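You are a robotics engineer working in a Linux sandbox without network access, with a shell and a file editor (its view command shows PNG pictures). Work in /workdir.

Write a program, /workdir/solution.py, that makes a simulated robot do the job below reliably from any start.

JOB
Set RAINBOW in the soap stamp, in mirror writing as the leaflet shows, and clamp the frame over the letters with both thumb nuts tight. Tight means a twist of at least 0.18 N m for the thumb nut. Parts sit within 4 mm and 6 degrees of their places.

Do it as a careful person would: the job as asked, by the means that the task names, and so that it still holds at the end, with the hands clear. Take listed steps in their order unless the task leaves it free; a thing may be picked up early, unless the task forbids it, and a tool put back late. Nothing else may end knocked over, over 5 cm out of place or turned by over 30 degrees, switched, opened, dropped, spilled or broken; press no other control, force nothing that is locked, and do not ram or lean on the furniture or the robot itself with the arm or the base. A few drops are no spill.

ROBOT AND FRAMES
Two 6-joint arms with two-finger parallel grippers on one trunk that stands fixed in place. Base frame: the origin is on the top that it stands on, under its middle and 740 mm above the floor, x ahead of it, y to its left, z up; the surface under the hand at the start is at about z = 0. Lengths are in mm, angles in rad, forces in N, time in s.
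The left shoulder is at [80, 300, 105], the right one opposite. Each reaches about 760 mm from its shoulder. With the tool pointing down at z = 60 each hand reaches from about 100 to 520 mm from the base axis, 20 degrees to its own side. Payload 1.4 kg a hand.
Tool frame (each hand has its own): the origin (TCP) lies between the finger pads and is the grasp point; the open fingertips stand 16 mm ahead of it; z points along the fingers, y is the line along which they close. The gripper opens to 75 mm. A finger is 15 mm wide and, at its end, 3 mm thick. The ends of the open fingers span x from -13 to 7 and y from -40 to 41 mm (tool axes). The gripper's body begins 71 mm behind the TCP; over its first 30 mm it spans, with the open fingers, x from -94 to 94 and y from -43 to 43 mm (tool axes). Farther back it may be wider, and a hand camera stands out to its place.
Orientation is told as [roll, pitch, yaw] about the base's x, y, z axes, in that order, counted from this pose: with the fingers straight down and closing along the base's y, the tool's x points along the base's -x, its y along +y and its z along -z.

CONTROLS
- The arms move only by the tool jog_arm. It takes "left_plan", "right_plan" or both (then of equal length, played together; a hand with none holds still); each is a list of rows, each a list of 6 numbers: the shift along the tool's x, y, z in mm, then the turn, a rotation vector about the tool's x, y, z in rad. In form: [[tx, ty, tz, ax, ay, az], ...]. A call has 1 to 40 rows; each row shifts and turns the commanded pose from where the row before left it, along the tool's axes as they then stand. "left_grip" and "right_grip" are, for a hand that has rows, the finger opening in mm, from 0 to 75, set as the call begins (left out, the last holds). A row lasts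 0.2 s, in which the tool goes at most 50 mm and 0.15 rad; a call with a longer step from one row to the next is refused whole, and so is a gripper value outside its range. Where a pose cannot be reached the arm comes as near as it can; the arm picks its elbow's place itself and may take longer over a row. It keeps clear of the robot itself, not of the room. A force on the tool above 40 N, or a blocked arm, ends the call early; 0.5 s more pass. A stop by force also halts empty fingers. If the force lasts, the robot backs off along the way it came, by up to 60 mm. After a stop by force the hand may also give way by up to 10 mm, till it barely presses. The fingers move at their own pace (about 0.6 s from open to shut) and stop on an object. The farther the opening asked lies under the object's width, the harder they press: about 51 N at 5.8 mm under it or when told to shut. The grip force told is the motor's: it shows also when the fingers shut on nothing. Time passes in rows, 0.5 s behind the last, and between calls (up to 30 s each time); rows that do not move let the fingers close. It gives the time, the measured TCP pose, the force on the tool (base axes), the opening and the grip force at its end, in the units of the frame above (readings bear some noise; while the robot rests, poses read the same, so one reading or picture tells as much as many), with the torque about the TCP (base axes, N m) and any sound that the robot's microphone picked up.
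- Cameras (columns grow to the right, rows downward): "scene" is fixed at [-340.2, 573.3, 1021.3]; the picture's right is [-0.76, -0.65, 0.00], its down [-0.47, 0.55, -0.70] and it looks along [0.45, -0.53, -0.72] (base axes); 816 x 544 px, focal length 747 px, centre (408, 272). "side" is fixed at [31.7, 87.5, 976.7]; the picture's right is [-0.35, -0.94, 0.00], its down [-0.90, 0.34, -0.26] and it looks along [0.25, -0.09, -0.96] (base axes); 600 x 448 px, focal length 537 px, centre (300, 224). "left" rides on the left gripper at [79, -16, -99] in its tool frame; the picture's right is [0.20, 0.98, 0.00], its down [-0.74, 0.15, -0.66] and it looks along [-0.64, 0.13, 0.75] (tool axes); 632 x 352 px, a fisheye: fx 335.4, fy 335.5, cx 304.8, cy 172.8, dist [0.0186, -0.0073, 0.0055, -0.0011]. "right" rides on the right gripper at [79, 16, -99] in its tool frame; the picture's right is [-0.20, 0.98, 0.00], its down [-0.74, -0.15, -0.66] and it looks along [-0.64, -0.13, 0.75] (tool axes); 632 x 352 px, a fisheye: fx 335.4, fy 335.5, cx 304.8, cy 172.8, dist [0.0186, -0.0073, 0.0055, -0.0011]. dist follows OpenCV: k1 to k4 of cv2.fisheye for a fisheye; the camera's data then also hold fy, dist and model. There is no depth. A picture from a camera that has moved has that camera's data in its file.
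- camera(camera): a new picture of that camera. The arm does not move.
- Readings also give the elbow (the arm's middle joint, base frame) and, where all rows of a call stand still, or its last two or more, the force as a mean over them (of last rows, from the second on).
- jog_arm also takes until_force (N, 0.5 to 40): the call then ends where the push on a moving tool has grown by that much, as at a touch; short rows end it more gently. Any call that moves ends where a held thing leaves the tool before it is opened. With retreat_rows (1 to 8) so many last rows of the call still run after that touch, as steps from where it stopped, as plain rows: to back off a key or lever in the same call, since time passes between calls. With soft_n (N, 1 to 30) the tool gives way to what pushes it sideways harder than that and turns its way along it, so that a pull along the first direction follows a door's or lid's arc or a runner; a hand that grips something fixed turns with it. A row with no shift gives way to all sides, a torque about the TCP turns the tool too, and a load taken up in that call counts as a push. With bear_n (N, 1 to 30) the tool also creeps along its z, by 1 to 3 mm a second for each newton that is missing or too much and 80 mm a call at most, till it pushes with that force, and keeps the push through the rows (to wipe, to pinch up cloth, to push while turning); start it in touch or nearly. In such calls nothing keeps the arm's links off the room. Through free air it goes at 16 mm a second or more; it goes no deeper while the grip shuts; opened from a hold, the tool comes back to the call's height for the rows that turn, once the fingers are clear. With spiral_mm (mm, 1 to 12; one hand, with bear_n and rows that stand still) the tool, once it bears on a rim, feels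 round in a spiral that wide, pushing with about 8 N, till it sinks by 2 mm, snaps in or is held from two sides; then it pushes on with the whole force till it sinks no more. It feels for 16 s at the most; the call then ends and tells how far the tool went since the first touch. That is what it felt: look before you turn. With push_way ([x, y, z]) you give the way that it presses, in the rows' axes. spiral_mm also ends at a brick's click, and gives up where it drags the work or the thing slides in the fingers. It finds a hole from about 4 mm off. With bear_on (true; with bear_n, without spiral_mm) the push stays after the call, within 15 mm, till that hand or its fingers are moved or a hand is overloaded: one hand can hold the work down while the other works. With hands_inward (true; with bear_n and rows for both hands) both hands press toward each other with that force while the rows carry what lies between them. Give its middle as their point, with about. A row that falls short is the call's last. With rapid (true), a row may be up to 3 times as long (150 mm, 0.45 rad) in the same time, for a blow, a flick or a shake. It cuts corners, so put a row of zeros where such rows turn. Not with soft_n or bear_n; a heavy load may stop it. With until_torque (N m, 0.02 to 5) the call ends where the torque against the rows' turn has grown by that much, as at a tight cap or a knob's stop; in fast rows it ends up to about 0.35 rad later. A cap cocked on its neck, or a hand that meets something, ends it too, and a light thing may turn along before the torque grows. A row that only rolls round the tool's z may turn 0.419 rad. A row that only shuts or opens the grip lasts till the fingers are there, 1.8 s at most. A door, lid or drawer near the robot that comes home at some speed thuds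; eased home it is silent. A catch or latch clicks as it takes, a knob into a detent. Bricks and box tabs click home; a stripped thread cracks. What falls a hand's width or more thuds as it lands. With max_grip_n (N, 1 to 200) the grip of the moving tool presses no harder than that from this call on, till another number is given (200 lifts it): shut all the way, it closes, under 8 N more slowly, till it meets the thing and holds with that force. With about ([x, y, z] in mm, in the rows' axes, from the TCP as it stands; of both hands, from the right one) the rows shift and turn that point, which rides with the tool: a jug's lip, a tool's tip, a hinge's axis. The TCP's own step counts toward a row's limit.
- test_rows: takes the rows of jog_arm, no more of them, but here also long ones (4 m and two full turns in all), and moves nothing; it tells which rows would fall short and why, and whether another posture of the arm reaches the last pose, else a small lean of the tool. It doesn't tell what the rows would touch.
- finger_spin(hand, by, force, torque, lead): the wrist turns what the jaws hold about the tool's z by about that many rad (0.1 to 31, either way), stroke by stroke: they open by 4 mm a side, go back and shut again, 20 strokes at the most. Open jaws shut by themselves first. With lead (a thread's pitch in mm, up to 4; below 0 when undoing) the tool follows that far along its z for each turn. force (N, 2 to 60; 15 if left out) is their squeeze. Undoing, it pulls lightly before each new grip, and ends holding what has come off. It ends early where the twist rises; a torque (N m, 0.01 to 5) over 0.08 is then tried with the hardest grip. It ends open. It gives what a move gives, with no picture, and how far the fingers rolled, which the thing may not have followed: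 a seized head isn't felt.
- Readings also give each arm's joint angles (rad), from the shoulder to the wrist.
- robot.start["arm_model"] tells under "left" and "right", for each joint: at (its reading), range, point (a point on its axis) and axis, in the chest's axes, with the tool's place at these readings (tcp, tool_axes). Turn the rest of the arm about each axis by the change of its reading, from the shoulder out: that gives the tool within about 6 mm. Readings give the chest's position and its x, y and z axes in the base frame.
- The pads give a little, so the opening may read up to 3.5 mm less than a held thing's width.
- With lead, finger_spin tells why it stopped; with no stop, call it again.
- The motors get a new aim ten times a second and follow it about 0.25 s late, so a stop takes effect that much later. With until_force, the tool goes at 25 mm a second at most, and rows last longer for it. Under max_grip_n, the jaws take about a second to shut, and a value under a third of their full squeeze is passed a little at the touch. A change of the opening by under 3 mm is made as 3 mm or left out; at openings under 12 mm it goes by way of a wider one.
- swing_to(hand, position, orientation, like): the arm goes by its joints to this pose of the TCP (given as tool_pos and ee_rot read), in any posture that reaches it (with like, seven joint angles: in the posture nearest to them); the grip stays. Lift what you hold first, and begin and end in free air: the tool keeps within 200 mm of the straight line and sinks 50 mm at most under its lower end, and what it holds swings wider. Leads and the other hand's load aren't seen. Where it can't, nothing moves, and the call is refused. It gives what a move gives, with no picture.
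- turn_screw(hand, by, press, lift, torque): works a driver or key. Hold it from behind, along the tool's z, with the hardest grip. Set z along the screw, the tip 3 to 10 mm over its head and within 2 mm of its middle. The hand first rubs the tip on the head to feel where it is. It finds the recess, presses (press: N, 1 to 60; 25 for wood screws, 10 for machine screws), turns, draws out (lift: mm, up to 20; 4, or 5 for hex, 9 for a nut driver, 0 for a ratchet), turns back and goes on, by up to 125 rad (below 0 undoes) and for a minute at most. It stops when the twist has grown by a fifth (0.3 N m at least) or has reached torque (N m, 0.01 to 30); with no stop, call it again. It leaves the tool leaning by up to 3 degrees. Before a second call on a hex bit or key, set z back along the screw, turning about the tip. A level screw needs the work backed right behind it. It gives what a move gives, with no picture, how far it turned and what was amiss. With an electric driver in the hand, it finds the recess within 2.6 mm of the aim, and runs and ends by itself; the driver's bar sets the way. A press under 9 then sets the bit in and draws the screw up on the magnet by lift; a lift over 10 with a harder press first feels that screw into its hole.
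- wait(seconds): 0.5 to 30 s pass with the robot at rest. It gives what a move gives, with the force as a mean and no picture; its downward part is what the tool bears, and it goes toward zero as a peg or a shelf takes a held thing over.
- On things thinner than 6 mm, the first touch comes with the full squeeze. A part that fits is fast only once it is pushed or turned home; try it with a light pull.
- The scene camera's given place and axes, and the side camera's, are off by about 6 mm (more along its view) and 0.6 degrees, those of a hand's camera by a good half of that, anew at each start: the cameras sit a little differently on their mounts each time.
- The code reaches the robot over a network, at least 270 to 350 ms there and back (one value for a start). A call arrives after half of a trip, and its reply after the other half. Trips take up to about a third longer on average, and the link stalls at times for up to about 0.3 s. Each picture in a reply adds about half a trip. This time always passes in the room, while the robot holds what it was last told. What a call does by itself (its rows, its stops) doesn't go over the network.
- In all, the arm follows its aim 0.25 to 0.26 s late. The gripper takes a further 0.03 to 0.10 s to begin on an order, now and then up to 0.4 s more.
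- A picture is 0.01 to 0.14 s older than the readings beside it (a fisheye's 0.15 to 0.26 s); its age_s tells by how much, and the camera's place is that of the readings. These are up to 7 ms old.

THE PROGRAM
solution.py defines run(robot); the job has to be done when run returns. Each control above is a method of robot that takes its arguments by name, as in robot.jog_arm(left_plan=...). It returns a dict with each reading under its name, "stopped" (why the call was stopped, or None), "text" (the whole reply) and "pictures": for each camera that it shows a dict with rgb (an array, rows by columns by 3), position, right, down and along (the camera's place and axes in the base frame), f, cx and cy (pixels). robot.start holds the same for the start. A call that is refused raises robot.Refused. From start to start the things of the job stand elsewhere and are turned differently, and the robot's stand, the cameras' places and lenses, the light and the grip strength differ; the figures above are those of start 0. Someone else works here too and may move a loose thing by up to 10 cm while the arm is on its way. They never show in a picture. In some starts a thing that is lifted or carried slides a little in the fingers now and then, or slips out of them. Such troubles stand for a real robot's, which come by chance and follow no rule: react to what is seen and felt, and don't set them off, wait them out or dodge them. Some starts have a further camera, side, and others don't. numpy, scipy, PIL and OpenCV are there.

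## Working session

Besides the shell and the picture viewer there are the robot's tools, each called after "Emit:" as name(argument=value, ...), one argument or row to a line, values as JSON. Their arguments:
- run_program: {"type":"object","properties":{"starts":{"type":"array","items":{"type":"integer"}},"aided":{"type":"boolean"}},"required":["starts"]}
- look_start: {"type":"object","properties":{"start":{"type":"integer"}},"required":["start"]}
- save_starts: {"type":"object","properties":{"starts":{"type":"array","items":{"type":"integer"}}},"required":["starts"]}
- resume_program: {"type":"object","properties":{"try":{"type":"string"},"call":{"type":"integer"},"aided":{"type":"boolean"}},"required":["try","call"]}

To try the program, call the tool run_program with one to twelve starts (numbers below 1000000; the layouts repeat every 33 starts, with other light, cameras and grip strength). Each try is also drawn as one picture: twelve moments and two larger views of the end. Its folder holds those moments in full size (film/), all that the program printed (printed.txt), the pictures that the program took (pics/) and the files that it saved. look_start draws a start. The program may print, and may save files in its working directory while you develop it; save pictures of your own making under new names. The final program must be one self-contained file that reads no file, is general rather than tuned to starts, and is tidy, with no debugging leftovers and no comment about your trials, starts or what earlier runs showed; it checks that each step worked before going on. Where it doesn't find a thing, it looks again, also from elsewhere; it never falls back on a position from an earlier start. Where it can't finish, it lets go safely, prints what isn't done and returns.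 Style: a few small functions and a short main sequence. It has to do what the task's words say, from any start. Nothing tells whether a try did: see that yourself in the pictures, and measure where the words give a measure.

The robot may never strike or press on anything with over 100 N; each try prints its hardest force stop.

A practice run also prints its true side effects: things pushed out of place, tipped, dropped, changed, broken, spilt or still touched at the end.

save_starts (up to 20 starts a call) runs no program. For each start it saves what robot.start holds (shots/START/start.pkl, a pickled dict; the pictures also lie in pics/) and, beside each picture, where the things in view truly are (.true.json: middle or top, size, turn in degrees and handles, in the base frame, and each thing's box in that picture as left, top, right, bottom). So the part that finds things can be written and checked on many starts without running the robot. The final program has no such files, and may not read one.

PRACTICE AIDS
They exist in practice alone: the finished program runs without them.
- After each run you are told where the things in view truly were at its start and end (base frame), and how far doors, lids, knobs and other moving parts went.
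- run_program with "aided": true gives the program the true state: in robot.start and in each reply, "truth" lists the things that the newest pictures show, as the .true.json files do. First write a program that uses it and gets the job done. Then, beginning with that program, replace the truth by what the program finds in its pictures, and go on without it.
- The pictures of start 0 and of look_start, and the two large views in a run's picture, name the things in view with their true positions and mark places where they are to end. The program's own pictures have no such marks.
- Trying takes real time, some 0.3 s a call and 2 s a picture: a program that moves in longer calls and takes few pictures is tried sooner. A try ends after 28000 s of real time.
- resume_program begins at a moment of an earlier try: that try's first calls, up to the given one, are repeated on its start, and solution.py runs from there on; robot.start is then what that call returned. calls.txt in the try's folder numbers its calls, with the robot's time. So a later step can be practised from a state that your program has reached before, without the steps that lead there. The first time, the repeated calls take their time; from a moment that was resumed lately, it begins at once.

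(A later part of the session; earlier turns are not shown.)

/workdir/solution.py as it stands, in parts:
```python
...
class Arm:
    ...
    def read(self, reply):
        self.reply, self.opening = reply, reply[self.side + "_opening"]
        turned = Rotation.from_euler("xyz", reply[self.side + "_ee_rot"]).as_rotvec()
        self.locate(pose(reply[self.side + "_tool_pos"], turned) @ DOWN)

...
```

View /workdir/w/a.png

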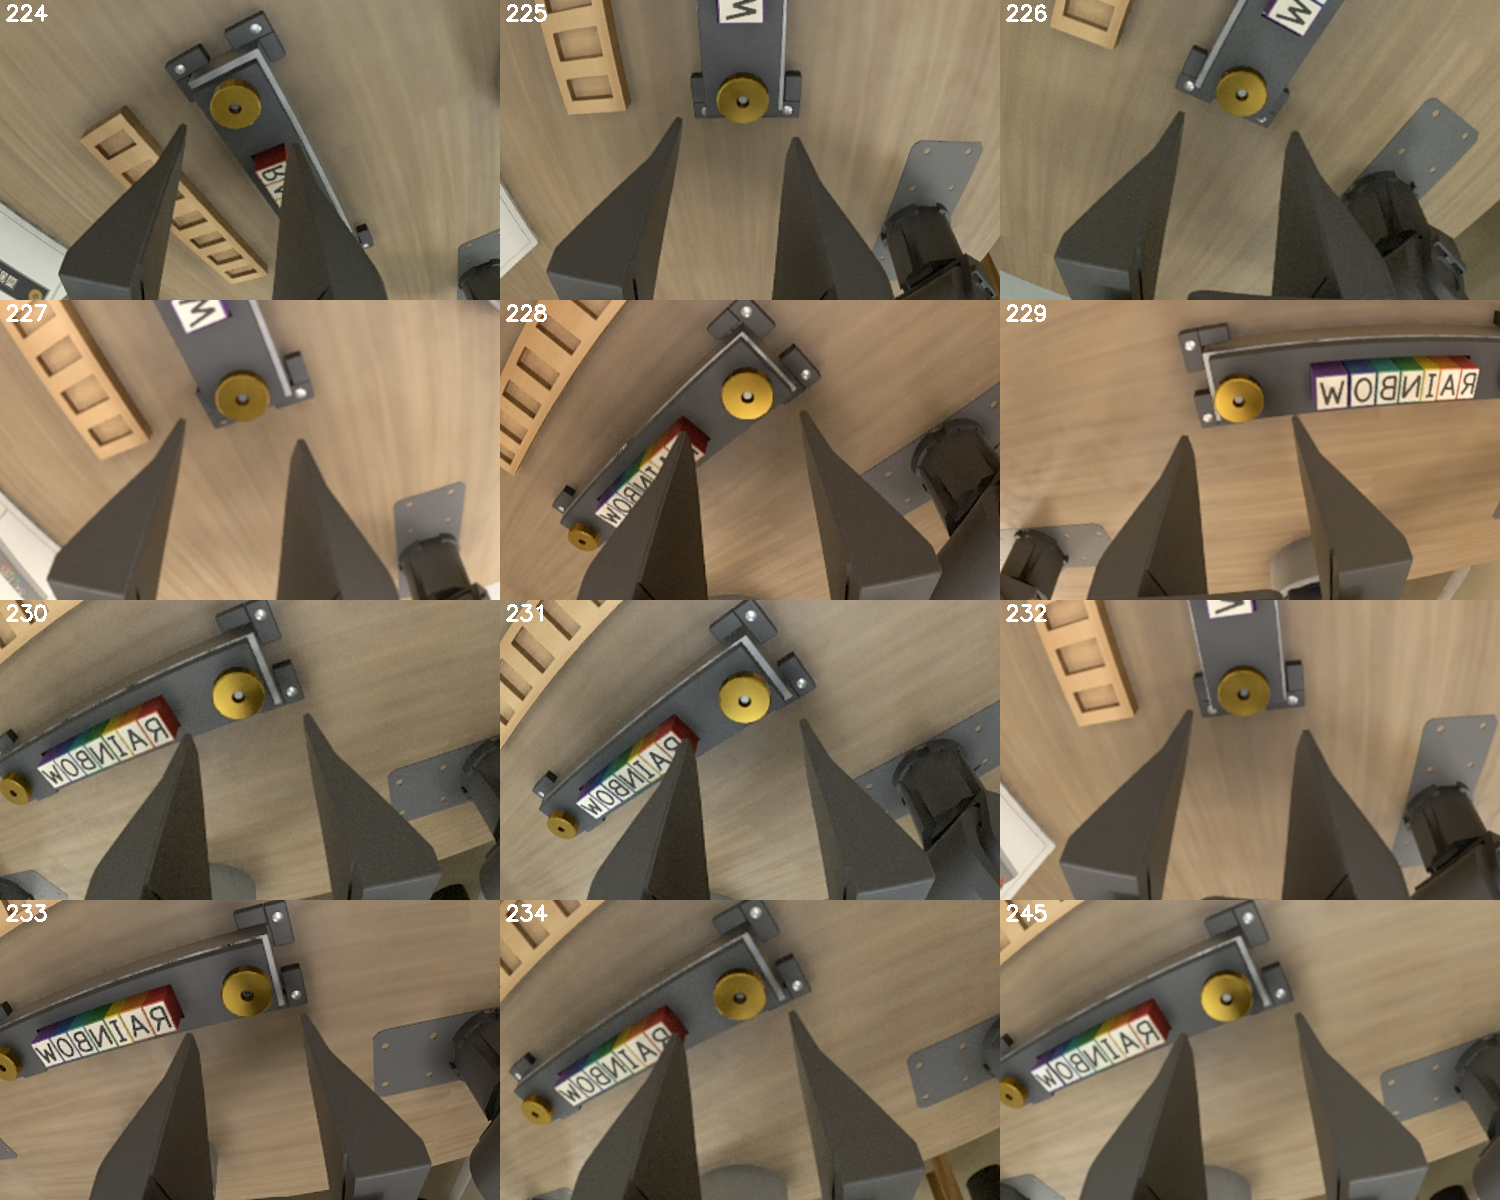

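Emit:
run_program(
  starts=[235,236,237,238,239,240,241,242,243,244,254,256],
)

```text
start 235: the program ran to its end; ended at 2095 s after 744 calls; force stops 0; side effects: none; picture: runs/067_start235/film.png
truly, at the start (base frame, mm): red letter block middle [378.0, -351.0, 15.0], turned 62.0 degrees; orange letter block middle [116.0, 128.0, 15.0], turned 113.0 degrees; yellow letter block middle [60.0, -112.0, 15.0], turned 144.0 degrees; green letter block middle [204.0, 5.0, 15.0], turned 103.0 degrees; teal letter block middle [396.0, -185.0, 15.0], turned -169.0 degrees; blue letter block middle [204.0, -359.0, 15.0], turned 133.0 degrees; purple letter block middle [336.0, 87.0, 15.0], turned -54.0 degrees; clamp frame middle [231.0, -296.0, 4.0], turned 5.0 degrees; thumb nut middle [388.0, -87.0, 6.0], turned 129.0 degrees; thumb nut middle [12.0, -77.0, 6.0], turned 85.0 degrees; red soap arch middle [298.0, -442.0, 27.0], turned -86.0 degrees; stamp leaflet middle [532.0, -129.0, 133.0], turned -91.0 degrees; letter rack middle [315.0, -140.0, 6.0], turned -90.0 degrees; soap stamp body middle [217.0, -140.0, 20.0], turned -90.0 degrees; green soap arch middle [213.0, -458.0, 17.0], turned -94.0 degrees; yellow soap arch middle [355.0, -600.0, 20.0], turned -93.0 degrees
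truly, at the end (base frame, mm): red letter block middle [217.0, -183.0, 30.0], turned -91.0 degrees; orange letter block middle [217.0, -169.0, 30.0], turned -91.0 degrees; yellow letter block middle [217.0, -157.0, 30.0], turned -91.0 degrees; green letter block middle [217.0, -145.0, 30.0], turned 89.0 degrees; teal letter block middle [217.0, -132.0, 30.0], turned -91.0 degrees; blue letter block middle [217.0, -118.0, 30.0], turned -91.0 degrees; purple letter block middle [218.0, -103.0, 30.0], turned -91.0 degrees; clamp frame middle [218.0, -142.0, 27.0], turned 89.0 degrees; thumb nut middle [216.0, -229.0, 36.0], turned -54.0 degrees; thumb nut middle [218.0, -53.0, 37.0], turned 37.0 degrees; green soap arch middle [213.0, -458.0, 17.0], turned -94.0 degrees; red soap arch middle [298.0, -442.0, 27.0], turned -86.0 degrees; rainbow mould middle [240.0, -600.0, 20.0], turned -90.0 degrees; yellow soap arch middle [355.0, -600.0, 20.0], turned -93.0 degrees; blue soap arch middle [215.0, -740.0, 13.0], turned -85.0 degrees; orange soap arch middle [300.0, -755.0, 24.0], turned -87.0 degrees
RAINBOW is set and clamped.

start 236: the program ran to its end; ended at 2369 s after 825 calls; force stops 0; side effects: none; picture: runs/067_start236/film.png
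truly, at the start (base frame, mm): red letter block middle [421.0, -98.0, 15.0], turned -47.0 degrees; orange letter block middle [117.0, 219.0, 15.0], turned -17.0 degrees; yellow letter block middle [297.0, 318.0, 15.0], turned -131.0 degrees; green letter block middle [363.0, 246.0, 15.0], turned 127.0 degrees; teal letter block middle [425.0, 67.0, 15.0], turned -152.0 degrees; blue letter block middle [269.0, -159.0, 15.0], turned -94.0 degrees; purple letter block middle [385.0, 144.0, 15.0], turned 19.0 degrees; clamp frame middle [211.0, -92.0, 4.0], turned 2.0 degrees; thumb nut middle [301.0, 200.0, 6.0], turned -28.0 degrees; thumb nut middle [179.0, 292.0, 6.0], turned -167.0 degrees; red soap arch middle [298.0, -242.0, 27.0], turned -86.0 degrees; yellow soap arch middle [355.0, -400.0, 20.0], turned -93.0 degrees; rainbow leaflet middle [529.0, -400.0, 133.0], turned -90.0 degrees; green soap arch middle [213.0, -258.0, 17.0], turned -94.0 degrees; rainbow mould middle [240.0, -400.0, 20.0], turned -90.0 degrees; stamp leaflet middle [575.0, 83.0, 133.0], turned -91.0 degrees
truly, at the end (base frame, mm): red letter block middle [216.0, 20.0, 30.0], turned -91.0 degrees; orange letter block middle [216.0, 33.0, 30.0], turned -91.0 degrees; yellow letter block middle [216.0, 45.0, 30.0], turned -91.0 degrees; green letter block middle [217.0, 57.0, 30.0], turned 89.0 degrees; teal letter block middle [217.0, 71.0, 30.0], turned -91.0 degrees; blue letter block middle [217.0, 85.0, 30.0], turned -91.0 degrees; purple letter block middle [217.0, 100.0, 30.0], turned -91.0 degrees; clamp frame middle [216.0, 61.0, 27.0], turned 89.0 degrees; thumb nut middle [218.0, 148.0, 37.0], turned 105.0 degrees; thumb nut middle [216.0, -28.0, 37.0], turned 5.0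 degrees; rainbow mould middle [240.0, -400.0, 20.0], turned -90.0 degrees; blue soap arch middle [215.0, -540.0, 13.0], turned -85.0 degrees; orange soap arch middle [300.0, -555.0, 24.0], turned -87.0 degrees; yellow soap arch middle [355.0, -400.0, 20.0], turned -93.0 degrees; green soap arch middle [213.0, -258.0, 17.0], turned -94.0 degrees; red soap arch middle [298.0, -242.0, 27.0], turned -86.0 degrees
RAINBOW is set and clamped.

start 237: the program ran to its end; ended at 2099 s after 767 calls; force stops 0; side effects: none; picture: runs/067_start237/film.png
truly, at the start (base frame, mm): red letter block middle [314.0, -248.0, 15.0], turned -68.0 degrees; orange letter block middle [79.0, 53.0, 15.0], turned -126.0 degrees; yellow letter block middle [207.0, 122.0, 15.0], turned -120.0 degrees; green letter block middle [382.0, -90.0, 15.0], turned 80.0 degrees; teal letter block middle [385.0, 33.0, 15.0], turned 146.0 degrees; blue letter block middle [379.0, -232.0, 15.0], turned 88.0 degrees; purple letter block middle [366.0, 113.0, 15.0], turned -134.0 degrees; clamp frame middle [318.0, -299.0, 4.0], turned -2.0 degrees; thumb nut middle [387.0, -42.0, 6.0], turned 58.0 degrees; thumb nut middle [156.0, 137.0, 6.0], turned 15.0 degrees; red soap arch middle [298.0, -392.0, 27.0], turned -86.0 degrees; green soap arch middle [213.0, -408.0, 17.0], turned -94.0 degrees; letter rack middle [315.0, -90.0, 6.0], turned -90.0 degrees; yellow soap arch middle [355.0, -550.0, 20.0], turned -93.0 degrees; rainbow leaflet middle [529.0, -550.0, 133.0], turned -90.0 degrees; stamp leaflet middle [537.0, 35.0, 133.0], turned -90.0 degrees
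truly, at the end (base frame, mm): red letter block middle [217.0, -131.0, 30.0], turned -91.0 degrees; orange letter block middle [217.0, -117.0, 30.0], turned -91.0 degrees; yellow letter block middle [217.0, -105.0, 30.0], turned -91.0 degrees; green letter block middle [217.0, -93.0, 30.0], turned 89.0 degrees; teal letter block middle [217.0, -80.0, 30.0], turned -91.0 degrees; blue letter block middle [217.0, -66.0, 30.0], turned 89.0 degrees; purple letter block middle [218.0, -50.0, 30.0], turned -91.0 degrees; clamp frame middle [218.0, -89.0, 27.0], turned 89.0 degrees; thumb nut middle [216.0, -177.0, 36.0], turned -150.0 degrees; thumb nut middle [218.0, -1.0, 37.0], turned 80.0 degrees; green soap arch middle [213.0, -408.0, 17.0], turned -94.0 degrees; rainbow mould middle [240.0, -550.0, 20.0], turned -90.0 degrees; red soap arch middle [298.0, -392.0, 27.0], turned -86.0 degrees; yellow soap arch middle [355.0, -550.0, 20.0], turned -93.0 degrees; blue soap arch middle [215.0, -690.0, 13.0], turned -85.0 degrees; orange soap arch middle [300.0, -705.0, 24.0], turned -87.0 degrees
Trying again: the fingers missed nut 2.
RAINBOW is set and clamped.

start 238: the program ran to its end; ended at 2501 s after 862 calls; force stops 0; side effects: none; picture: runs/067_start238/film.png
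truly, at the start (base frame, mm): red letter block middle [350.0, -160.0, 7.0], turned 123.0 degrees; orange letter block middle [387.0, 115.0, 15.0], turned 38.0 degrees; yellow letter block middle [379.0, -99.0, 15.0], turned 52.0 degrees; green letter block middle [271.0, 174.0, 15.0], turned 107.0 degrees; teal letter block middle [232.0, -290.0, 15.0], turned -86.0 degrees; blue letter block middle [276.0, 120.0, 15.0], turned -108.0 degrees; purple letter block middle [144.0, 66.0, 15.0], turned -161.0 degrees; clamp frame middle [244.0, -204.0, 4.0], turned -3.0 degrees; thumb nut middle [72.0, 88.0, 6.0], turned -35.0 degrees; thumb nut middle [143.0, 146.0, 6.0], turned 91.0 degrees; red soap arch middle [298.0, -342.0, 27.0], turned -86.0 degrees; green soap arch middle [213.0, -358.0, 17.0], turned -94.0 degrees; yellow soap arch middle [355.0, -500.0, 20.0], turned -93.0 degrees; rainbow leaflet middle [529.0, -500.0, 133.0], turned -90.0 degrees; rainbow mould middle [240.0, -500.0, 20.0], turned -90.0 degrees; letter rack middle [315.0, -40.0, 6.0], turned -90.0 degrees
truly, at the end (base frame, mm): red letter block middle [217.0, -81.0, 30.0], turned -91.0 degrees; orange letter block middle [217.0, -67.0, 30.0], turned -91.0 degrees; yellow letter block middle [217.0, -55.0, 30.0], turned 90.0 degrees; green letter block middle [217.0, -43.0, 30.0], turned 90.0 degrees; teal letter block middle [217.0, -29.0, 30.0], turned -91.0 degrees; blue letter block middle [217.0, -16.0, 30.0], turned -91.0 degrees; purple letter block middle [218.0, 1.0, 30.0], turned -91.0 degrees; clamp frame middle [218.0, -40.0, 27.0], turned 89.0 degrees; thumb nut middle [218.0, 49.0, 37.0], turned -94.0 degrees; thumb nut middle [216.0, -127.0, 36.0], turned 18.0 degrees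; rainbow mould middle [240.0, -500.0, 20.0], turned -90.0 degrees; green soap arch middle [213.0, -358.0, 17.0], turned -94.0 degrees; yellow soap arch middle [355.0, -500.0, 20.0], turned -93.0 degrees; blue soap arch middle [215.0, -640.0, 13.0], turned -85.0 degrees; red soap arch middle [298.0, -342.0, 27.0], turned -86.0 degrees; orange soap arch middle [300.0, -655.0, 24.0], turned -87.0 degrees
Trying again: R is not where it was.
Trying again: the fingers missed R.
Trying again: R is not where it was.
Trying again: the fingers missed R.
Trying again: the fingers missed R.
Trying again: R is not where it was.
Trying again: the fingers missed R.
Trying again: R is not where it was.
RAINBOW is set and clamped.

start 239: the program ran to its end; ended at 1912 s after 700 calls; force stops 0; side effects: none; picture: runs/067_start239/film.png
truly, at the start (base frame, mm): red letter block middle [287.0, -229.0, 15.0], turned 114.0 degrees; orange letter block middle [223.0, 103.0, 15.0], turned -94.0 degrees; yellow letter block middle [116.0, -162.0, 15.0], turned 87.0 degrees; green letter block middle [114.0, 93.0, 15.0], turned 104.0 degrees; teal letter block middle [378.0, -178.0, 15.0], turned 164.0 degrees; blue letter block middle [269.0, -111.0, 15.0], turned -156.0 degrees; purple letter block middle [214.0, 18.0, 15.0], turned -52.0 degrees; clamp frame middle [228.0, -322.0, 4.0], turned 5.0 degrees; thumb nut middle [135.0, -47.0, 6.0], turned 167.0 degrees; thumb nut middle [379.0, -76.0, 6.0], turned -5.0 degrees; stamp leaflet middle [531.0, -155.0, 133.0], turned -94.0 degrees; red soap arch middle [298.0, -442.0, 27.0], turned -86.0 degrees; letter rack middle [322.0, -124.0, 6.0], turned -88.0 degrees; soap stamp body middle [217.0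, -140.0, 20.0], turned -90.0 degrees; green soap arch middle [213.0, -458.0, 17.0], turned -94.0 degrees; yellow soap arch middle [355.0, -600.0, 20.0], turned -93.0 degrees
truly, at the end (base frame, mm): red letter block middle [217.0, -183.0, 30.0], turned -91.0 degrees; orange letter block middle [217.0, -169.0, 30.0], turned -91.0 degrees; yellow letter block middle [217.0, -157.0, 30.0], turned 89.0 degrees; green letter block middle [217.0, -145.0, 30.0], turned 89.0 degrees; teal letter block middle [217.0, -132.0, 30.0], turned -91.0 degrees; blue letter block middle [217.0, -118.0, 30.0], turned -91.0 degrees; purple letter block middle [218.0, -102.0, 30.0], turned -91.0 degrees; clamp frame middle [218.0, -140.0, 27.0], turned 89.0 degrees; thumb nut middle [218.0, -52.0, 37.0], turned 174.0 degrees; thumb nut middle [216.0, -228.0, 36.0], turned -148.0 degrees; green soap arch middle [213.0, -458.0, 17.0], turned -94.0 degrees; red soap arch middle [298.0, -442.0, 27.0], turned -86.0 degrees; rainbow mould middle [240.0, -600.0, 20.0], turned -90.0 degrees; yellow soap arch middle [355.0, -600.0, 20.0], turned -93.0 degrees; blue soap arch middle [215.0, -740.0, 13.0], turned -85.0 degrees; orange soap arch middle [300.0, -755.0, 24.0], turned -87.0 degrees
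RAINBOW is set and clamped.

start 240: the program ran to its end; ended at 2164 s after 771 calls; force stops 0; side effects: none; picture: runs/067_start240/film.png
truly, at the start (base frame, mm): red letter block middle [321.0, -270.0, 18.0], turned 102.0 degrees; orange letter block middle [390.0, -2.0, 15.0], turned 28.0 degrees; yellow letter block middle [260.0, 143.0, 15.0], turned -55.0 degrees; green letter block middle [137.0, -18.0, 15.0], turned -32.0 degrees; teal letter block middle [275.0, 95.0, 15.0], turned -153.0 degrees; blue letter block middle [297.0, -14.0, 15.0], turned -82.0 degrees; purple letter block middle [167.0, 213.0, 15.0], turned 130.0 degrees; clamp frame middle [258.0, -217.0, 4.0], turned -16.0 degrees; thumb nut middle [65.0, 80.0, 6.0], turned -94.0 degrees; thumb nut middle [207.0, 121.0, 6.0], turned -30.0 degrees; red soap arch middle [298.0, -342.0, 27.0], turned -86.0 degrees; green soap arch middle [213.0, -358.0, 17.0], turned -94.0 degrees; yellow soap arch middle [355.0, -500.0, 20.0], turned -93.0 degrees; rainbow leaflet middle [529.0, -500.0, 133.0], turned -90.0 degrees; stamp leaflet middle [523.0, 33.0, 133.0], turned -92.0 degrees; rainbow mould middle [240.0, -500.0, 20.0], turned -90.0 degrees
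truly, at the end (base frame, mm): red letter block middle [217.0, -82.0, 30.0], turned -91.0 degrees; orange letter block middle [217.0, -69.0, 30.0], turned -91.0 degrees; yellow letter block middle [217.0, -57.0, 30.0], turned -91.0 degrees; green letter block middle [217.0, -45.0, 30.0], turned 89.0 degrees; teal letter block middle [217.0, -31.0, 30.0], turned -91.0 degrees; blue letter block middle [217.0, -18.0, 30.0], turned -91.0 degrees; purple letter block middle [218.0, -2.0, 30.0], turned -91.0 degrees; clamp frame middle [218.0, -40.0, 27.0], turned 89.0 degrees; thumb nut middle [216.0, -128.0, 36.0], turned -127.0 degrees; thumb nut middle [218.0, 48.0, 37.0], turned -115.0 degrees; rainbow mould middle [240.0, -500.0, 20.0], turned -90.0 degrees; green soap arch middle [213.0, -358.0, 17.0], turned -94.0 degrees; yellow soap arch middle [355.0, -500.0, 20.0], turned -93.0 degrees; blue soap arch middle [215.0, -640.0, 13.0], turned -85.0 degrees; red soap arch middle [298.0, -342.0, 27.0], turned -86.0 degrees; orange soap arch middle [300.0, -655.0, 24.0], turned -87.0 degrees
RAINBOW is set and clamped.

start 241: the program ran to its end; ended at 2230 s after 799 calls; force stops 0; side effects: none; picture: runs/067_start241/film.png
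truly, at the start (base frame, mm): red letter block middle [367.0, 99.0, 15.0], turned 170.0 degrees; orange letter block middle [381.0, -264.0, 15.0], turned -123.0 degrees; yellow letter block middle [83.0, 146.0, 15.0], turned 173.0 degrees; green letter block middle [386.0, -108.0, 15.0], turned -72.0 degrees; teal letter block middle [155.0, -110.0, 15.0], turned 76.0 degrees; blue letter block middle [418.0, 135.0, 15.0], turned -173.0 degrees; purple letter block middle [250.0, 141.0, 15.0], turned -125.0 degrees; clamp frame middle [290.0, -212.0, 4.0], turned 0.0 degrees; thumb nut middle [382.0, 8.0, 6.0], turned -34.0 degrees; thumb nut middle [151.0, 257.0, 6.0], turned -10.0 degrees; red soap arch middle [298.0, -342.0, 27.0], turned -86.0 degrees; green soap arch middle [213.0, -358.0, 17.0], turned -94.0 degrees; yellow soap arch middle [355.0, -500.0, 20.0], turned -93.0 degrees; rainbow leaflet middle [529.0, -500.0, 133.0], turned -90.0 degrees; rainbow mould middle [240.0, -500.0, 20.0], turned -90.0 degrees; letter rack middle [315.0, -40.0, 6.0], turned -90.0 degrees
truly, at the end (base frame, mm): red letter block middle [217.0, -83.0, 30.0], turned -91.0 degrees; orange letter block middle [217.0, -69.0, 30.0], turned -91.0 degrees; yellow letter block middle [217.0, -57.0, 30.0], turned -91.0 degrees; green letter block middle [217.0, -45.0, 30.0], turned -91.0 degrees; teal letter block middle [217.0, -31.0, 30.0], turned -90.0 degrees; blue letter block middle [217.0, -17.0, 30.0], turned -91.0 degrees; purple letter block middle [218.0, -1.0, 30.0], turned -91.0 degrees; clamp frame middle [218.0, -40.0, 27.0], turned 89.0 degrees; thumb nut middle [216.0, -129.0, 36.0], turned -177.0 degrees; thumb nut middle [218.0, 47.0, 37.0], turned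 50.0 degrees; rainbow mould middle [240.0, -500.0, 20.0], turned -90.0 degrees; green soap arch middle [213.0, -358.0, 17.0], turned -94.0 degrees; red soap arch middle [298.0, -342.0, 27.0], turned -86.0 degrees; yellow soap arch middle [355.0, -500.0, 20.0], turned -93.0 degrees; blue soap arch middle [215.0, -640.0, 13.0], turned -85.0 degrees; orange soap arch middle [300.0, -655.0, 24.0], turned -87.0 degrees
Trying again: the right arm was stopped: out of reach.
RAINBOW is set and clamped.

start 242: the program ran to its end; ended at 2567 s after 964 calls; force stops 0; side effects: none; picture: runs/067_start242/film.png
truly, at the start (base frame, mm): red letter block middle [328.0, 45.0, 15.0], turned -128.0 degrees; orange letter block middle [217.0, 19.0, 15.0], turned 33.0 degrees; yellow letter block middle [266.0, -105.0, 10.0], turned 102.0 degrees; green letter block middle [286.0, 207.0, 15.0], turned 27.0 degrees; teal letter block middle [115.0, -164.0, 15.0], turned 46.0 degrees; blue letter block middle [116.0, 217.0, 15.0], turned 104.0 degrees; purple letter block middle [330.0, -130.0, 9.0], turned 119.0 degrees; clamp frame middle [250.0, -105.0, 4.0], turned 12.0 degrees; thumb nut middle [321.0, 252.0, 6.0], turned 90.0 degrees; thumb nut middle [81.0, 35.0, 6.0], turned 48.0 degrees; red soap arch middle [248.0, -242.0, 27.0], turned -86.0 degrees; stamp leaflet middle [497.0, 111.0, 133.0], turned -95.0 degrees; rainbow leaflet middle [486.0, -398.0, 133.0], turned -91.0 degrees; yellow soap arch middle [305.0, -400.0, 20.0], turned -93.0 degrees; green soap arch middle [163.0, -258.0, 17.0], turned -94.0 degrees; rainbow mould middle [190.0, -400.0, 20.0], turned -90.0 degrees
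truly, at the end (base frame, mm): red letter block middle [166.0, 20.0, 30.0], turned -90.0 degrees; orange letter block middle [166.0, 33.0, 30.0], turned -90.0 degrees; yellow letter block middle [166.0, 45.0, 30.0], turned 90.0 degrees; green letter block middle [166.0, 57.0, 30.0], turned 90.0 degrees; teal letter block middle [167.0, 71.0, 30.0], turned -90.0 degrees; blue letter block middle [167.0, 84.0, 30.0], turned 90.0 degrees; purple letter block middle [167.0, 100.0, 30.0], turned -91.0 degrees; clamp frame middle [166.0, 61.0, 27.0], turned 89.0 degrees; thumb nut middle [168.0, 148.0, 36.0], turned -2.0 degrees; thumb nut middle [166.0, -28.0, 37.0], turned 47.0 degrees; blue soap arch middle [165.0, -540.0, 13.0], turned -85.0 degrees; orange soap arch middle [250.0, -555.0, 24.0], turned -87.0 degrees; rainbow mould middle [190.0, -400.0, 20.0], turned -90.0 degrees; yellow soap arch middle [305.0, -400.0, 20.0], turned -93.0 degrees; green soap arch middle [163.0, -258.0, 17.0], turned -94.0 degrees; red soap arch middle [248.0, -242.0, 27.0], turned -86.0 degrees
RAINBOW is set and clamped.

start 243: the program ran to its end; ended at 2155 s after 796 calls; force stops 0; side effects: none; picture: runs/067_start243/film.png
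truly, at the start (base frame, mm): red letter block middle [261.0, 174.0, 15.0], turned 157.0 degrees; orange letter block middle [401.0, -174.0, 15.0], turned -46.0 degrees; yellow letter block middle [240.0, 106.0, 15.0], turned -111.0 degrees; green letter block middle [388.0, -27.0, 15.0], turned -72.0 degrees; teal letter block middle [403.0, -126.0, 15.0], turned -2.0 degrees; blue letter block middle [294.0, 105.0, 15.0], turned 104.0 degrees; purple letter block middle [377.0, 89.0, 15.0], turned -53.0 degrees; clamp frame middle [273.0, -275.0, 4.0], turned 174.0 degrees; thumb nut middle [151.0, -177.0, 6.0], turned -13.0 degrees; thumb nut middle [253.0, 60.0, 6.0], turned -157.0 degrees; red soap arch middle [298.0, -392.0, 27.0], turned -86.0 degrees; green soap arch middle [213.0, -408.0, 17.0], turned -94.0 degrees; letter rack middle [315.0, -90.0, 6.0], turned -90.0 degrees; stamp leaflet middle [563.0, -98.0, 133.0], turned -87.0 degrees; yellow soap arch middle [355.0, -550.0, 20.0], turned -93.0 degrees; rainbow leaflet middle [529.0, -550.0, 133.0], turned -90.0 degrees
truly, at the end (base frame, mm): red letter block middle [217.0, -132.0, 30.0], turned -91.0 degrees; orange letter block middle [217.0, -119.0, 30.0], turned -91.0 degrees; yellow letter block middle [217.0, -107.0, 30.0], turned -91.0 degrees; green letter block middle [217.0, -95.0, 30.0], turned -91.0 degrees; teal letter block middle [217.0, -81.0, 30.0], turned -91.0 degrees; blue letter block middle [217.0, -68.0, 30.0], turned 89.0 degrees; purple letter block middle [218.0, -52.0, 30.0], turned -91.0 degrees; clamp frame middle [218.0, -91.0, 27.0], turned -91.0 degrees; thumb nut middle [216.0, -179.0, 36.0], turned -137.0 degrees; thumb nut middle [218.0, -3.0, 37.0],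 turned 179.0 degrees; green soap arch middle [213.0, -408.0, 17.0], turned -94.0 degrees; rainbow mould middle [240.0, -550.0, 20.0], turned -90.0 degrees; red soap arch middle [298.0, -392.0, 27.0], turned -86.0 degrees; yellow soap arch middle [355.0, -550.0, 20.0], turned -93.0 degrees; blue soap arch middle [215.0, -690.0, 13.0], turned -85.0 degrees; orange soap arch middle [300.0, -705.0, 24.0], turned -87.0 degrees
Trying again: W is not where it was.
RAINBOW is set and clamped.

start 244: the program ran to its end; ended at 2357 s after 803 calls; force stops 0; side effects: none; picture: runs/067_start244/film.png
truly, at the start (base frame, mm): red letter block middle [365.0, -31.0, 15.0], turned 39.0 degrees; orange letter block middle [161.0, 127.0, 15.0], turned -3.0 degrees; yellow letter block middle [283.0, -273.0, 15.0], turned -51.0 degrees; green letter block middle [363.0, -249.0, 15.0], turned -79.0 degrees; teal letter block middle [44.0, -96.0, 15.0], turned -90.0 degrees; blue letter block middle [248.0, 104.0, 15.0], turned 6.0 degrees; purple letter block middle [308.0, 123.0, 15.0], turned 42.0 degrees; clamp frame middle [298.0, -331.0, 4.0], turned 14.0 degrees; thumb nut middle [297.0, 13.0, 6.0], turned 119.0 degrees; thumb nut middle [152.0, -61.0, 6.0], turned 154.0 degrees; red soap arch middle [298.0, -442.0, 27.0], turned -86.0 degrees; letter rack middle [315.0, -140.0, 6.0], turned -90.0 degrees; soap stamp body middle [217.0, -140.0, 20.0], turned -90.0 degrees; stamp leaflet middle [507.0, -42.0, 133.0], turned -88.0 degrees; green soap arch middle [213.0, -458.0, 17.0], turned -94.0 degrees; yellow soap arch middle [355.0, -600.0, 20.0], turned -93.0 degrees
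truly, at the end (base frame, mm): red letter block middle [218.0, -181.0, 30.0], turned -90.0 degrees; orange letter block middle [218.0, -167.0, 30.0], turned -90.0 degrees; yellow letter block middle [218.0, -155.0, 30.0], turned 90.0 degrees; green letter block middle [218.0, -143.0, 30.0], turned 90.0 degrees; teal letter block middle [218.0, -130.0, 30.0], turned -90.0 degrees; blue letter block middle [218.0, -116.0, 30.0], turned 90.0 degrees; purple letter block middle [218.0, -100.0, 30.0], turned -90.0 degrees; clamp frame middle [219.0, -140.0, 27.0], turned 90.0 degrees; thumb nut middle [217.0, -227.0, 36.0], turned -90.0 degrees; thumb nut middle [218.0, -51.0, 37.0], turned -164.0 degrees; green soap arch middle [213.0, -458.0, 17.0], turned -94.0 degrees; red soap arch middle [298.0, -442.0, 27.0], turned -86.0 degrees; rainbow mould middle [240.0, -600.0, 20.0], turned -90.0 degrees; yellow soap arch middle [355.0, -600.0, 20.0], turned -93.0 degrees; blue soap arch middle [215.0, -740.0, 13.0], turned -85.0 degrees; orange soap arch middle [300.0, -755.0, 24.0], turned -87.0 degrees
Trying again: nut 1 is not where it was.
Trying again: nut 1 is not where it was.
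Trying again: the fingers missed nut 1.
Trying again: the fingers missed nut 1.
Trying again: the fingers missed nut 1.
Trying again: the fingers missed nut 1.
Trying again: nut 1 is not where it was.
Trying again: nut 1 is not where it was.
RAINBOW is set and clamped.

start 254: the program ran to its end; ended at 2136 s after 757 calls; force stops 0; side effects: none; picture: runs/067_start254/film.png
truly, at the start (base frame, mm): red letter block middle [301.0, 153.0, 15.0], turned -53.0 degrees; orange letter block middle [126.0, -148.0, 15.0], turned 11.0 degrees; yellow letter block middle [179.0, 184.0, 15.0], turned 64.0 degrees; green letter block middle [400.0, -73.0, 15.0], turned -118.0 degrees; teal letter block middle [129.0, 107.0, 15.0], turned -160.0 degrees; blue letter block middle [149.0, -314.0, 15.0], turned -159.0 degrees; purple letter block middle [269.0, -19.0, 15.0], turned 3.0 degrees; clamp frame middle [271.0, -222.0, 4.0], turned -4.0 degrees; thumb nut middle [277.0, 99.0, 6.0], turned -10.0 degrees; thumb nut middle [155.0, -15.0, 6.0], turned 62.0 degrees; red soap arch middle [298.0, -342.0, 27.0], turned -86.0 degrees; green soap arch middle [213.0, -358.0, 17.0], turned -94.0 degrees; yellow soap arch middle [355.0, -500.0, 20.0], turned -93.0 degrees; rainbow leaflet middle [529.0, -500.0, 133.0], turned -90.0 degrees; rainbow mould middle [240.0, -500.0, 20.0], turned -90.0 degrees; letter rack middle [315.0, -40.0, 6.0], turned -90.0 degrees
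truly, at the end (base frame, mm): red letter block middle [217.0, -82.0, 30.0], turned -91.0 degrees; orange letter block middle [217.0, -69.0, 30.0], turned -91.0 degrees; yellow letter block middle [217.0, -57.0, 30.0], turned 90.0 degrees; green letter block middle [217.0, -45.0, 30.0], turned -90.0 degrees; teal letter block middle [217.0, -31.0, 30.0], turned -91.0 degrees; blue letter block middle [217.0, -18.0, 30.0], turned -91.0 degrees; purple letter block middle [218.0, -2.0, 30.0], turned -91.0 degrees; clamp frame middle [218.0, -41.0, 27.0], turned 89.0 degrees; thumb nut middle [216.0, -128.0, 36.0], turned -90.0 degrees; thumb nut middle [218.0, 48.0, 37.0], turned 158.0 degrees; rainbow mould middle [240.0, -500.0, 20.0], turned -90.0 degrees; green soap arch middle [213.0, -358.0, 17.0], turned -94.0 degrees; red soap arch middle [298.0, -342.0, 27.0], turned -86.0 degrees; yellow soap arch middle [355.0, -500.0, 20.0], turned -93.0 degrees; blue soap arch middle [215.0, -640.0, 13.0], turned -85.0 degrees; orange soap arch middle [300.0, -655.0, 24.0], turned -87.0 degrees
RAINBOW is set and clamped.

start 256: the program ran to its end; ended at 2328 s after 858 calls; force stops 0; side effects: none; picture: runs/067_start256/film.png
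truly, at the start (base frame, mm): red letter block middle [391.0, -104.0, 15.0], turned 95.0 degrees; orange letter block middle [287.0, 124.0, 15.0], turned -11.0 degrees; yellow letter block middle [317.0, 179.0, 15.0], turned 51.0 degrees; green letter block middle [97.0, 105.0, 15.0], turned -123.0 degrees; teal letter block middle [162.0, 107.0, 15.0], turned 93.0 degrees; blue letter block middle [354.0, -285.0, 15.0], turned -93.0 degrees; purple letter block middle [358.0, 167.0, 15.0], turned 166.0 degrees; clamp frame middle [309.0, -215.0, 4.0], turned -7.0 degrees; thumb nut middle [206.0, 144.0, 6.0], turned 7.0 degrees; thumb nut middle [384.0, 55.0, 6.0], turned -149.0 degrees; red soap arch middle [298.0, -342.0, 27.0], turned -86.0 degrees; green soap arch middle [213.0, -358.0, 17.0], turned -94.0 degrees; yellow soap arch middle [355.0, -500.0, 20.0], turned -93.0 degrees; rainbow leaflet middle [529.0, -500.0, 133.0], turned -90.0 degrees; rainbow mould middle [240.0, -500.0, 20.0], turned -90.0 degrees; letter rack middle [315.0, -40.0, 6.0], turned -90.0 degrees
truly, at the end (base frame, mm): red letter block middle [217.0, -81.0, 30.0], turned -90.0 degrees; orange letter block middle [217.0, -67.0, 30.0], turned -90.0 degrees; yellow letter block middle [217.0, -54.0, 30.0], turned 89.0 degrees; green letter block middle [217.0, -42.0, 30.0], turned -91.0 degrees; teal letter block middle [217.0, -28.0, 30.0], turned -91.0 degrees; blue letter block middle [217.0, -15.0, 30.0], turned -91.0 degrees; purple letter block middle [218.0, 1.0, 30.0], turned -91.0 degrees; clamp frame middle [218.0, -38.0, 27.0], turned 89.0 degrees; thumb nut middle [218.0, 49.0, 37.0], turned -32.0 degrees; thumb nut middle [216.0, -127.0, 36.0], turned 21.0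 degrees; rainbow mould middle [240.0, -500.0, 20.0], turned -90.0 degrees; green soap arch middle [213.0, -358.0, 17.0], turned -94.0 degrees; red soap arch middle [298.0, -342.0, 27.0], turned -86.0 degrees; yellow soap arch middle [355.0, -500.0, 20.0], turned -93.0 degrees; blue soap arch middle [215.0, -640.0, 13.0], turned -85.0 degrees; orange soap arch middle [300.0, -655.0, 24.0], turned -87.0 degrees
Trying again: R is not where it was.
RAINBOW is set and clamped.
```

```bash
cd /workdir; cmp solution.py runs/067_start256/solution.py && cmp solution.py runs/066_start224/solution.py && echo same; grep -n "note(\|DBG\|truth\|pickle\|open(" solution.py; awk 'length>120' solution.py | wc -l
for d in runs/066_* runs/067_*; do echo "$(basename $d) slips=$(grep -c 'left the tool' $d/printed.txt) missed=$(grep -c 'missed' $d/printed.txt) moved=$(grep -c 'not where' $d/printed.txt) reach=$(grep -c 'out of reach' $d/printed.txt) done=$(grep -c 'set and clamped' $d/printed.txt)"; done
for s in 238 244; do ls runs/067_start$s/pics/*.png | xargs -n1 basename | sed 's/.png//; s/_right/r/; s/_left/l/' | tr '\n' ' '; echo; done
```

```text
same
0
066_start224 slips=0 missed=0 moved=1 reach=0 done=1
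066_start225 slips=0 missed=0 moved=0 reach=0 done=1
066_start226 slips=0 missed=0 moved=0 reach=0 done=1
066_start227 slips=0 missed=0 moved=0 reach=0 done=1
066_start228 slips=0 missed=0 moved=0 reach=0 done=1
066_start229 slips=1 missed=0 moved=0 reach=0 done=1
066_start230 slips=0 missed=0 moved=0 reach=1 done=1
066_start231 slips=2 missed=0 moved=0 reach=0 done=1
066_start232 slips=0 missed=0 moved=0 reach=0 done=1
066_start233 slips=0 missed=0 moved=0 reach=1 done=1
066_start234 slips=0 missed=0 moved=0 reach=0 done=1
066_start245 slips=0 missed=0 moved=0 reach=0 done=1
067_start235 slips=0 missed=0 moved=0 reach=0 done=1
067_start236 slips=0 missed=0 moved=0 reach=0 done=1
067_start237 slips=0 missed=1 moved=0 reach=0 done=1
067_start238 slips=0 missed=4 moved=4 reach=0 done=1
067_start239 slips=0 missed=0 moved=0 reach=0 done=1
067_start240 slips=0 missed=0 moved=0 reach=0 done=1
067_start241 slips=0 missed=0 moved=0 reach=1 done=1
067_start242 slips=0 missed=0 moved=0 reach=0 done=1
067_start243 slips=0 missed=0 moved=1 reach=0 done=1
067_start244 slips=0 missed=4 moved=4 reach=0 done=1
067_start254 slips=0 missed=0 moved=0 reach=0 done=1
067_start256 slips=0 missed=0 moved=1 reach=0 done=1
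000l 000r 000_scene 000_side 011r 015r 019r 023r 027r 031r 035r 039r 043r 047r 051r 059l 063l 066l 070l 074l 077l 081l 084l 088l 091l 095l 101r 105r 117r 121r 125r 129r 139r 147l 165r 169r 179r 183r 188r 191r 202r 206r 209r 222r 226r 230r 241r 243r 253r 261l 273l 277l 285r 294r 296r 305r 308r 317r 320r 329r 337l 346l 351l 359r 369r 371r 380r 385r 395r 397r 404r 407r 419r 421r 431r 434r 442r 444r 454r 457r 460r 472r 474r 481r 487r 490r 503r 506r 520r 526l 536l 538l 551l 558r 573r 587r 602r 617r 630r 640r 654r 665r 676r 690r 704r 716r 727r 742r 771r 797r 823r 849r 871r 891r 900r 913r 
000l 000r 000_scene 000_side 011r 015r 020r 024r 028r 032r 036r 040r 044r 048r 052r 060l 064l 068l 071l 076l 079l 083l 086l 090l 094l 097l 105r 118r 121r 128r 133r 144r 146r 153r 156r 165r 168r 177r 180r 191r 193r 203r 207r 218r 222r 225r 238r 240r 250r 255r 265r 268r 277r 285l 297l 301l 309r 321r 323r 330r 333r 336r 350r 352r 358r 365r 372l 380r 383r 386r 400l 408r 420r 423r 440l 448r 460r 463r 466r 469r 482r 484r 497r 505l 514l 516l 527l 535r 548r 561r 573r 584r 598r 612r 624r 637r 649r 661r 673r 686r 696r 711r 741r 771r 802r 828r 841r 858r 
```

```bash
cd /workdir && cmp solution.py w/sol_063.py && echo "identical to tried version" && python -c "
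import ast,sys
src=open('solution.py').read()
t=ast.parse(src)
print('lines',src.count('\n'),'has run:',any(isinstance(n,ast.FunctionDef) and n.name=='run' for n in t.body))
" && grep -nE "open\(|imread|imwrite|np\.load|pickle|truth|\.save\(" solution.py || echo "no file access or truth use found"
```

```text
identical to tried version
lines 1715 has run: True
no file access or truth use found
```

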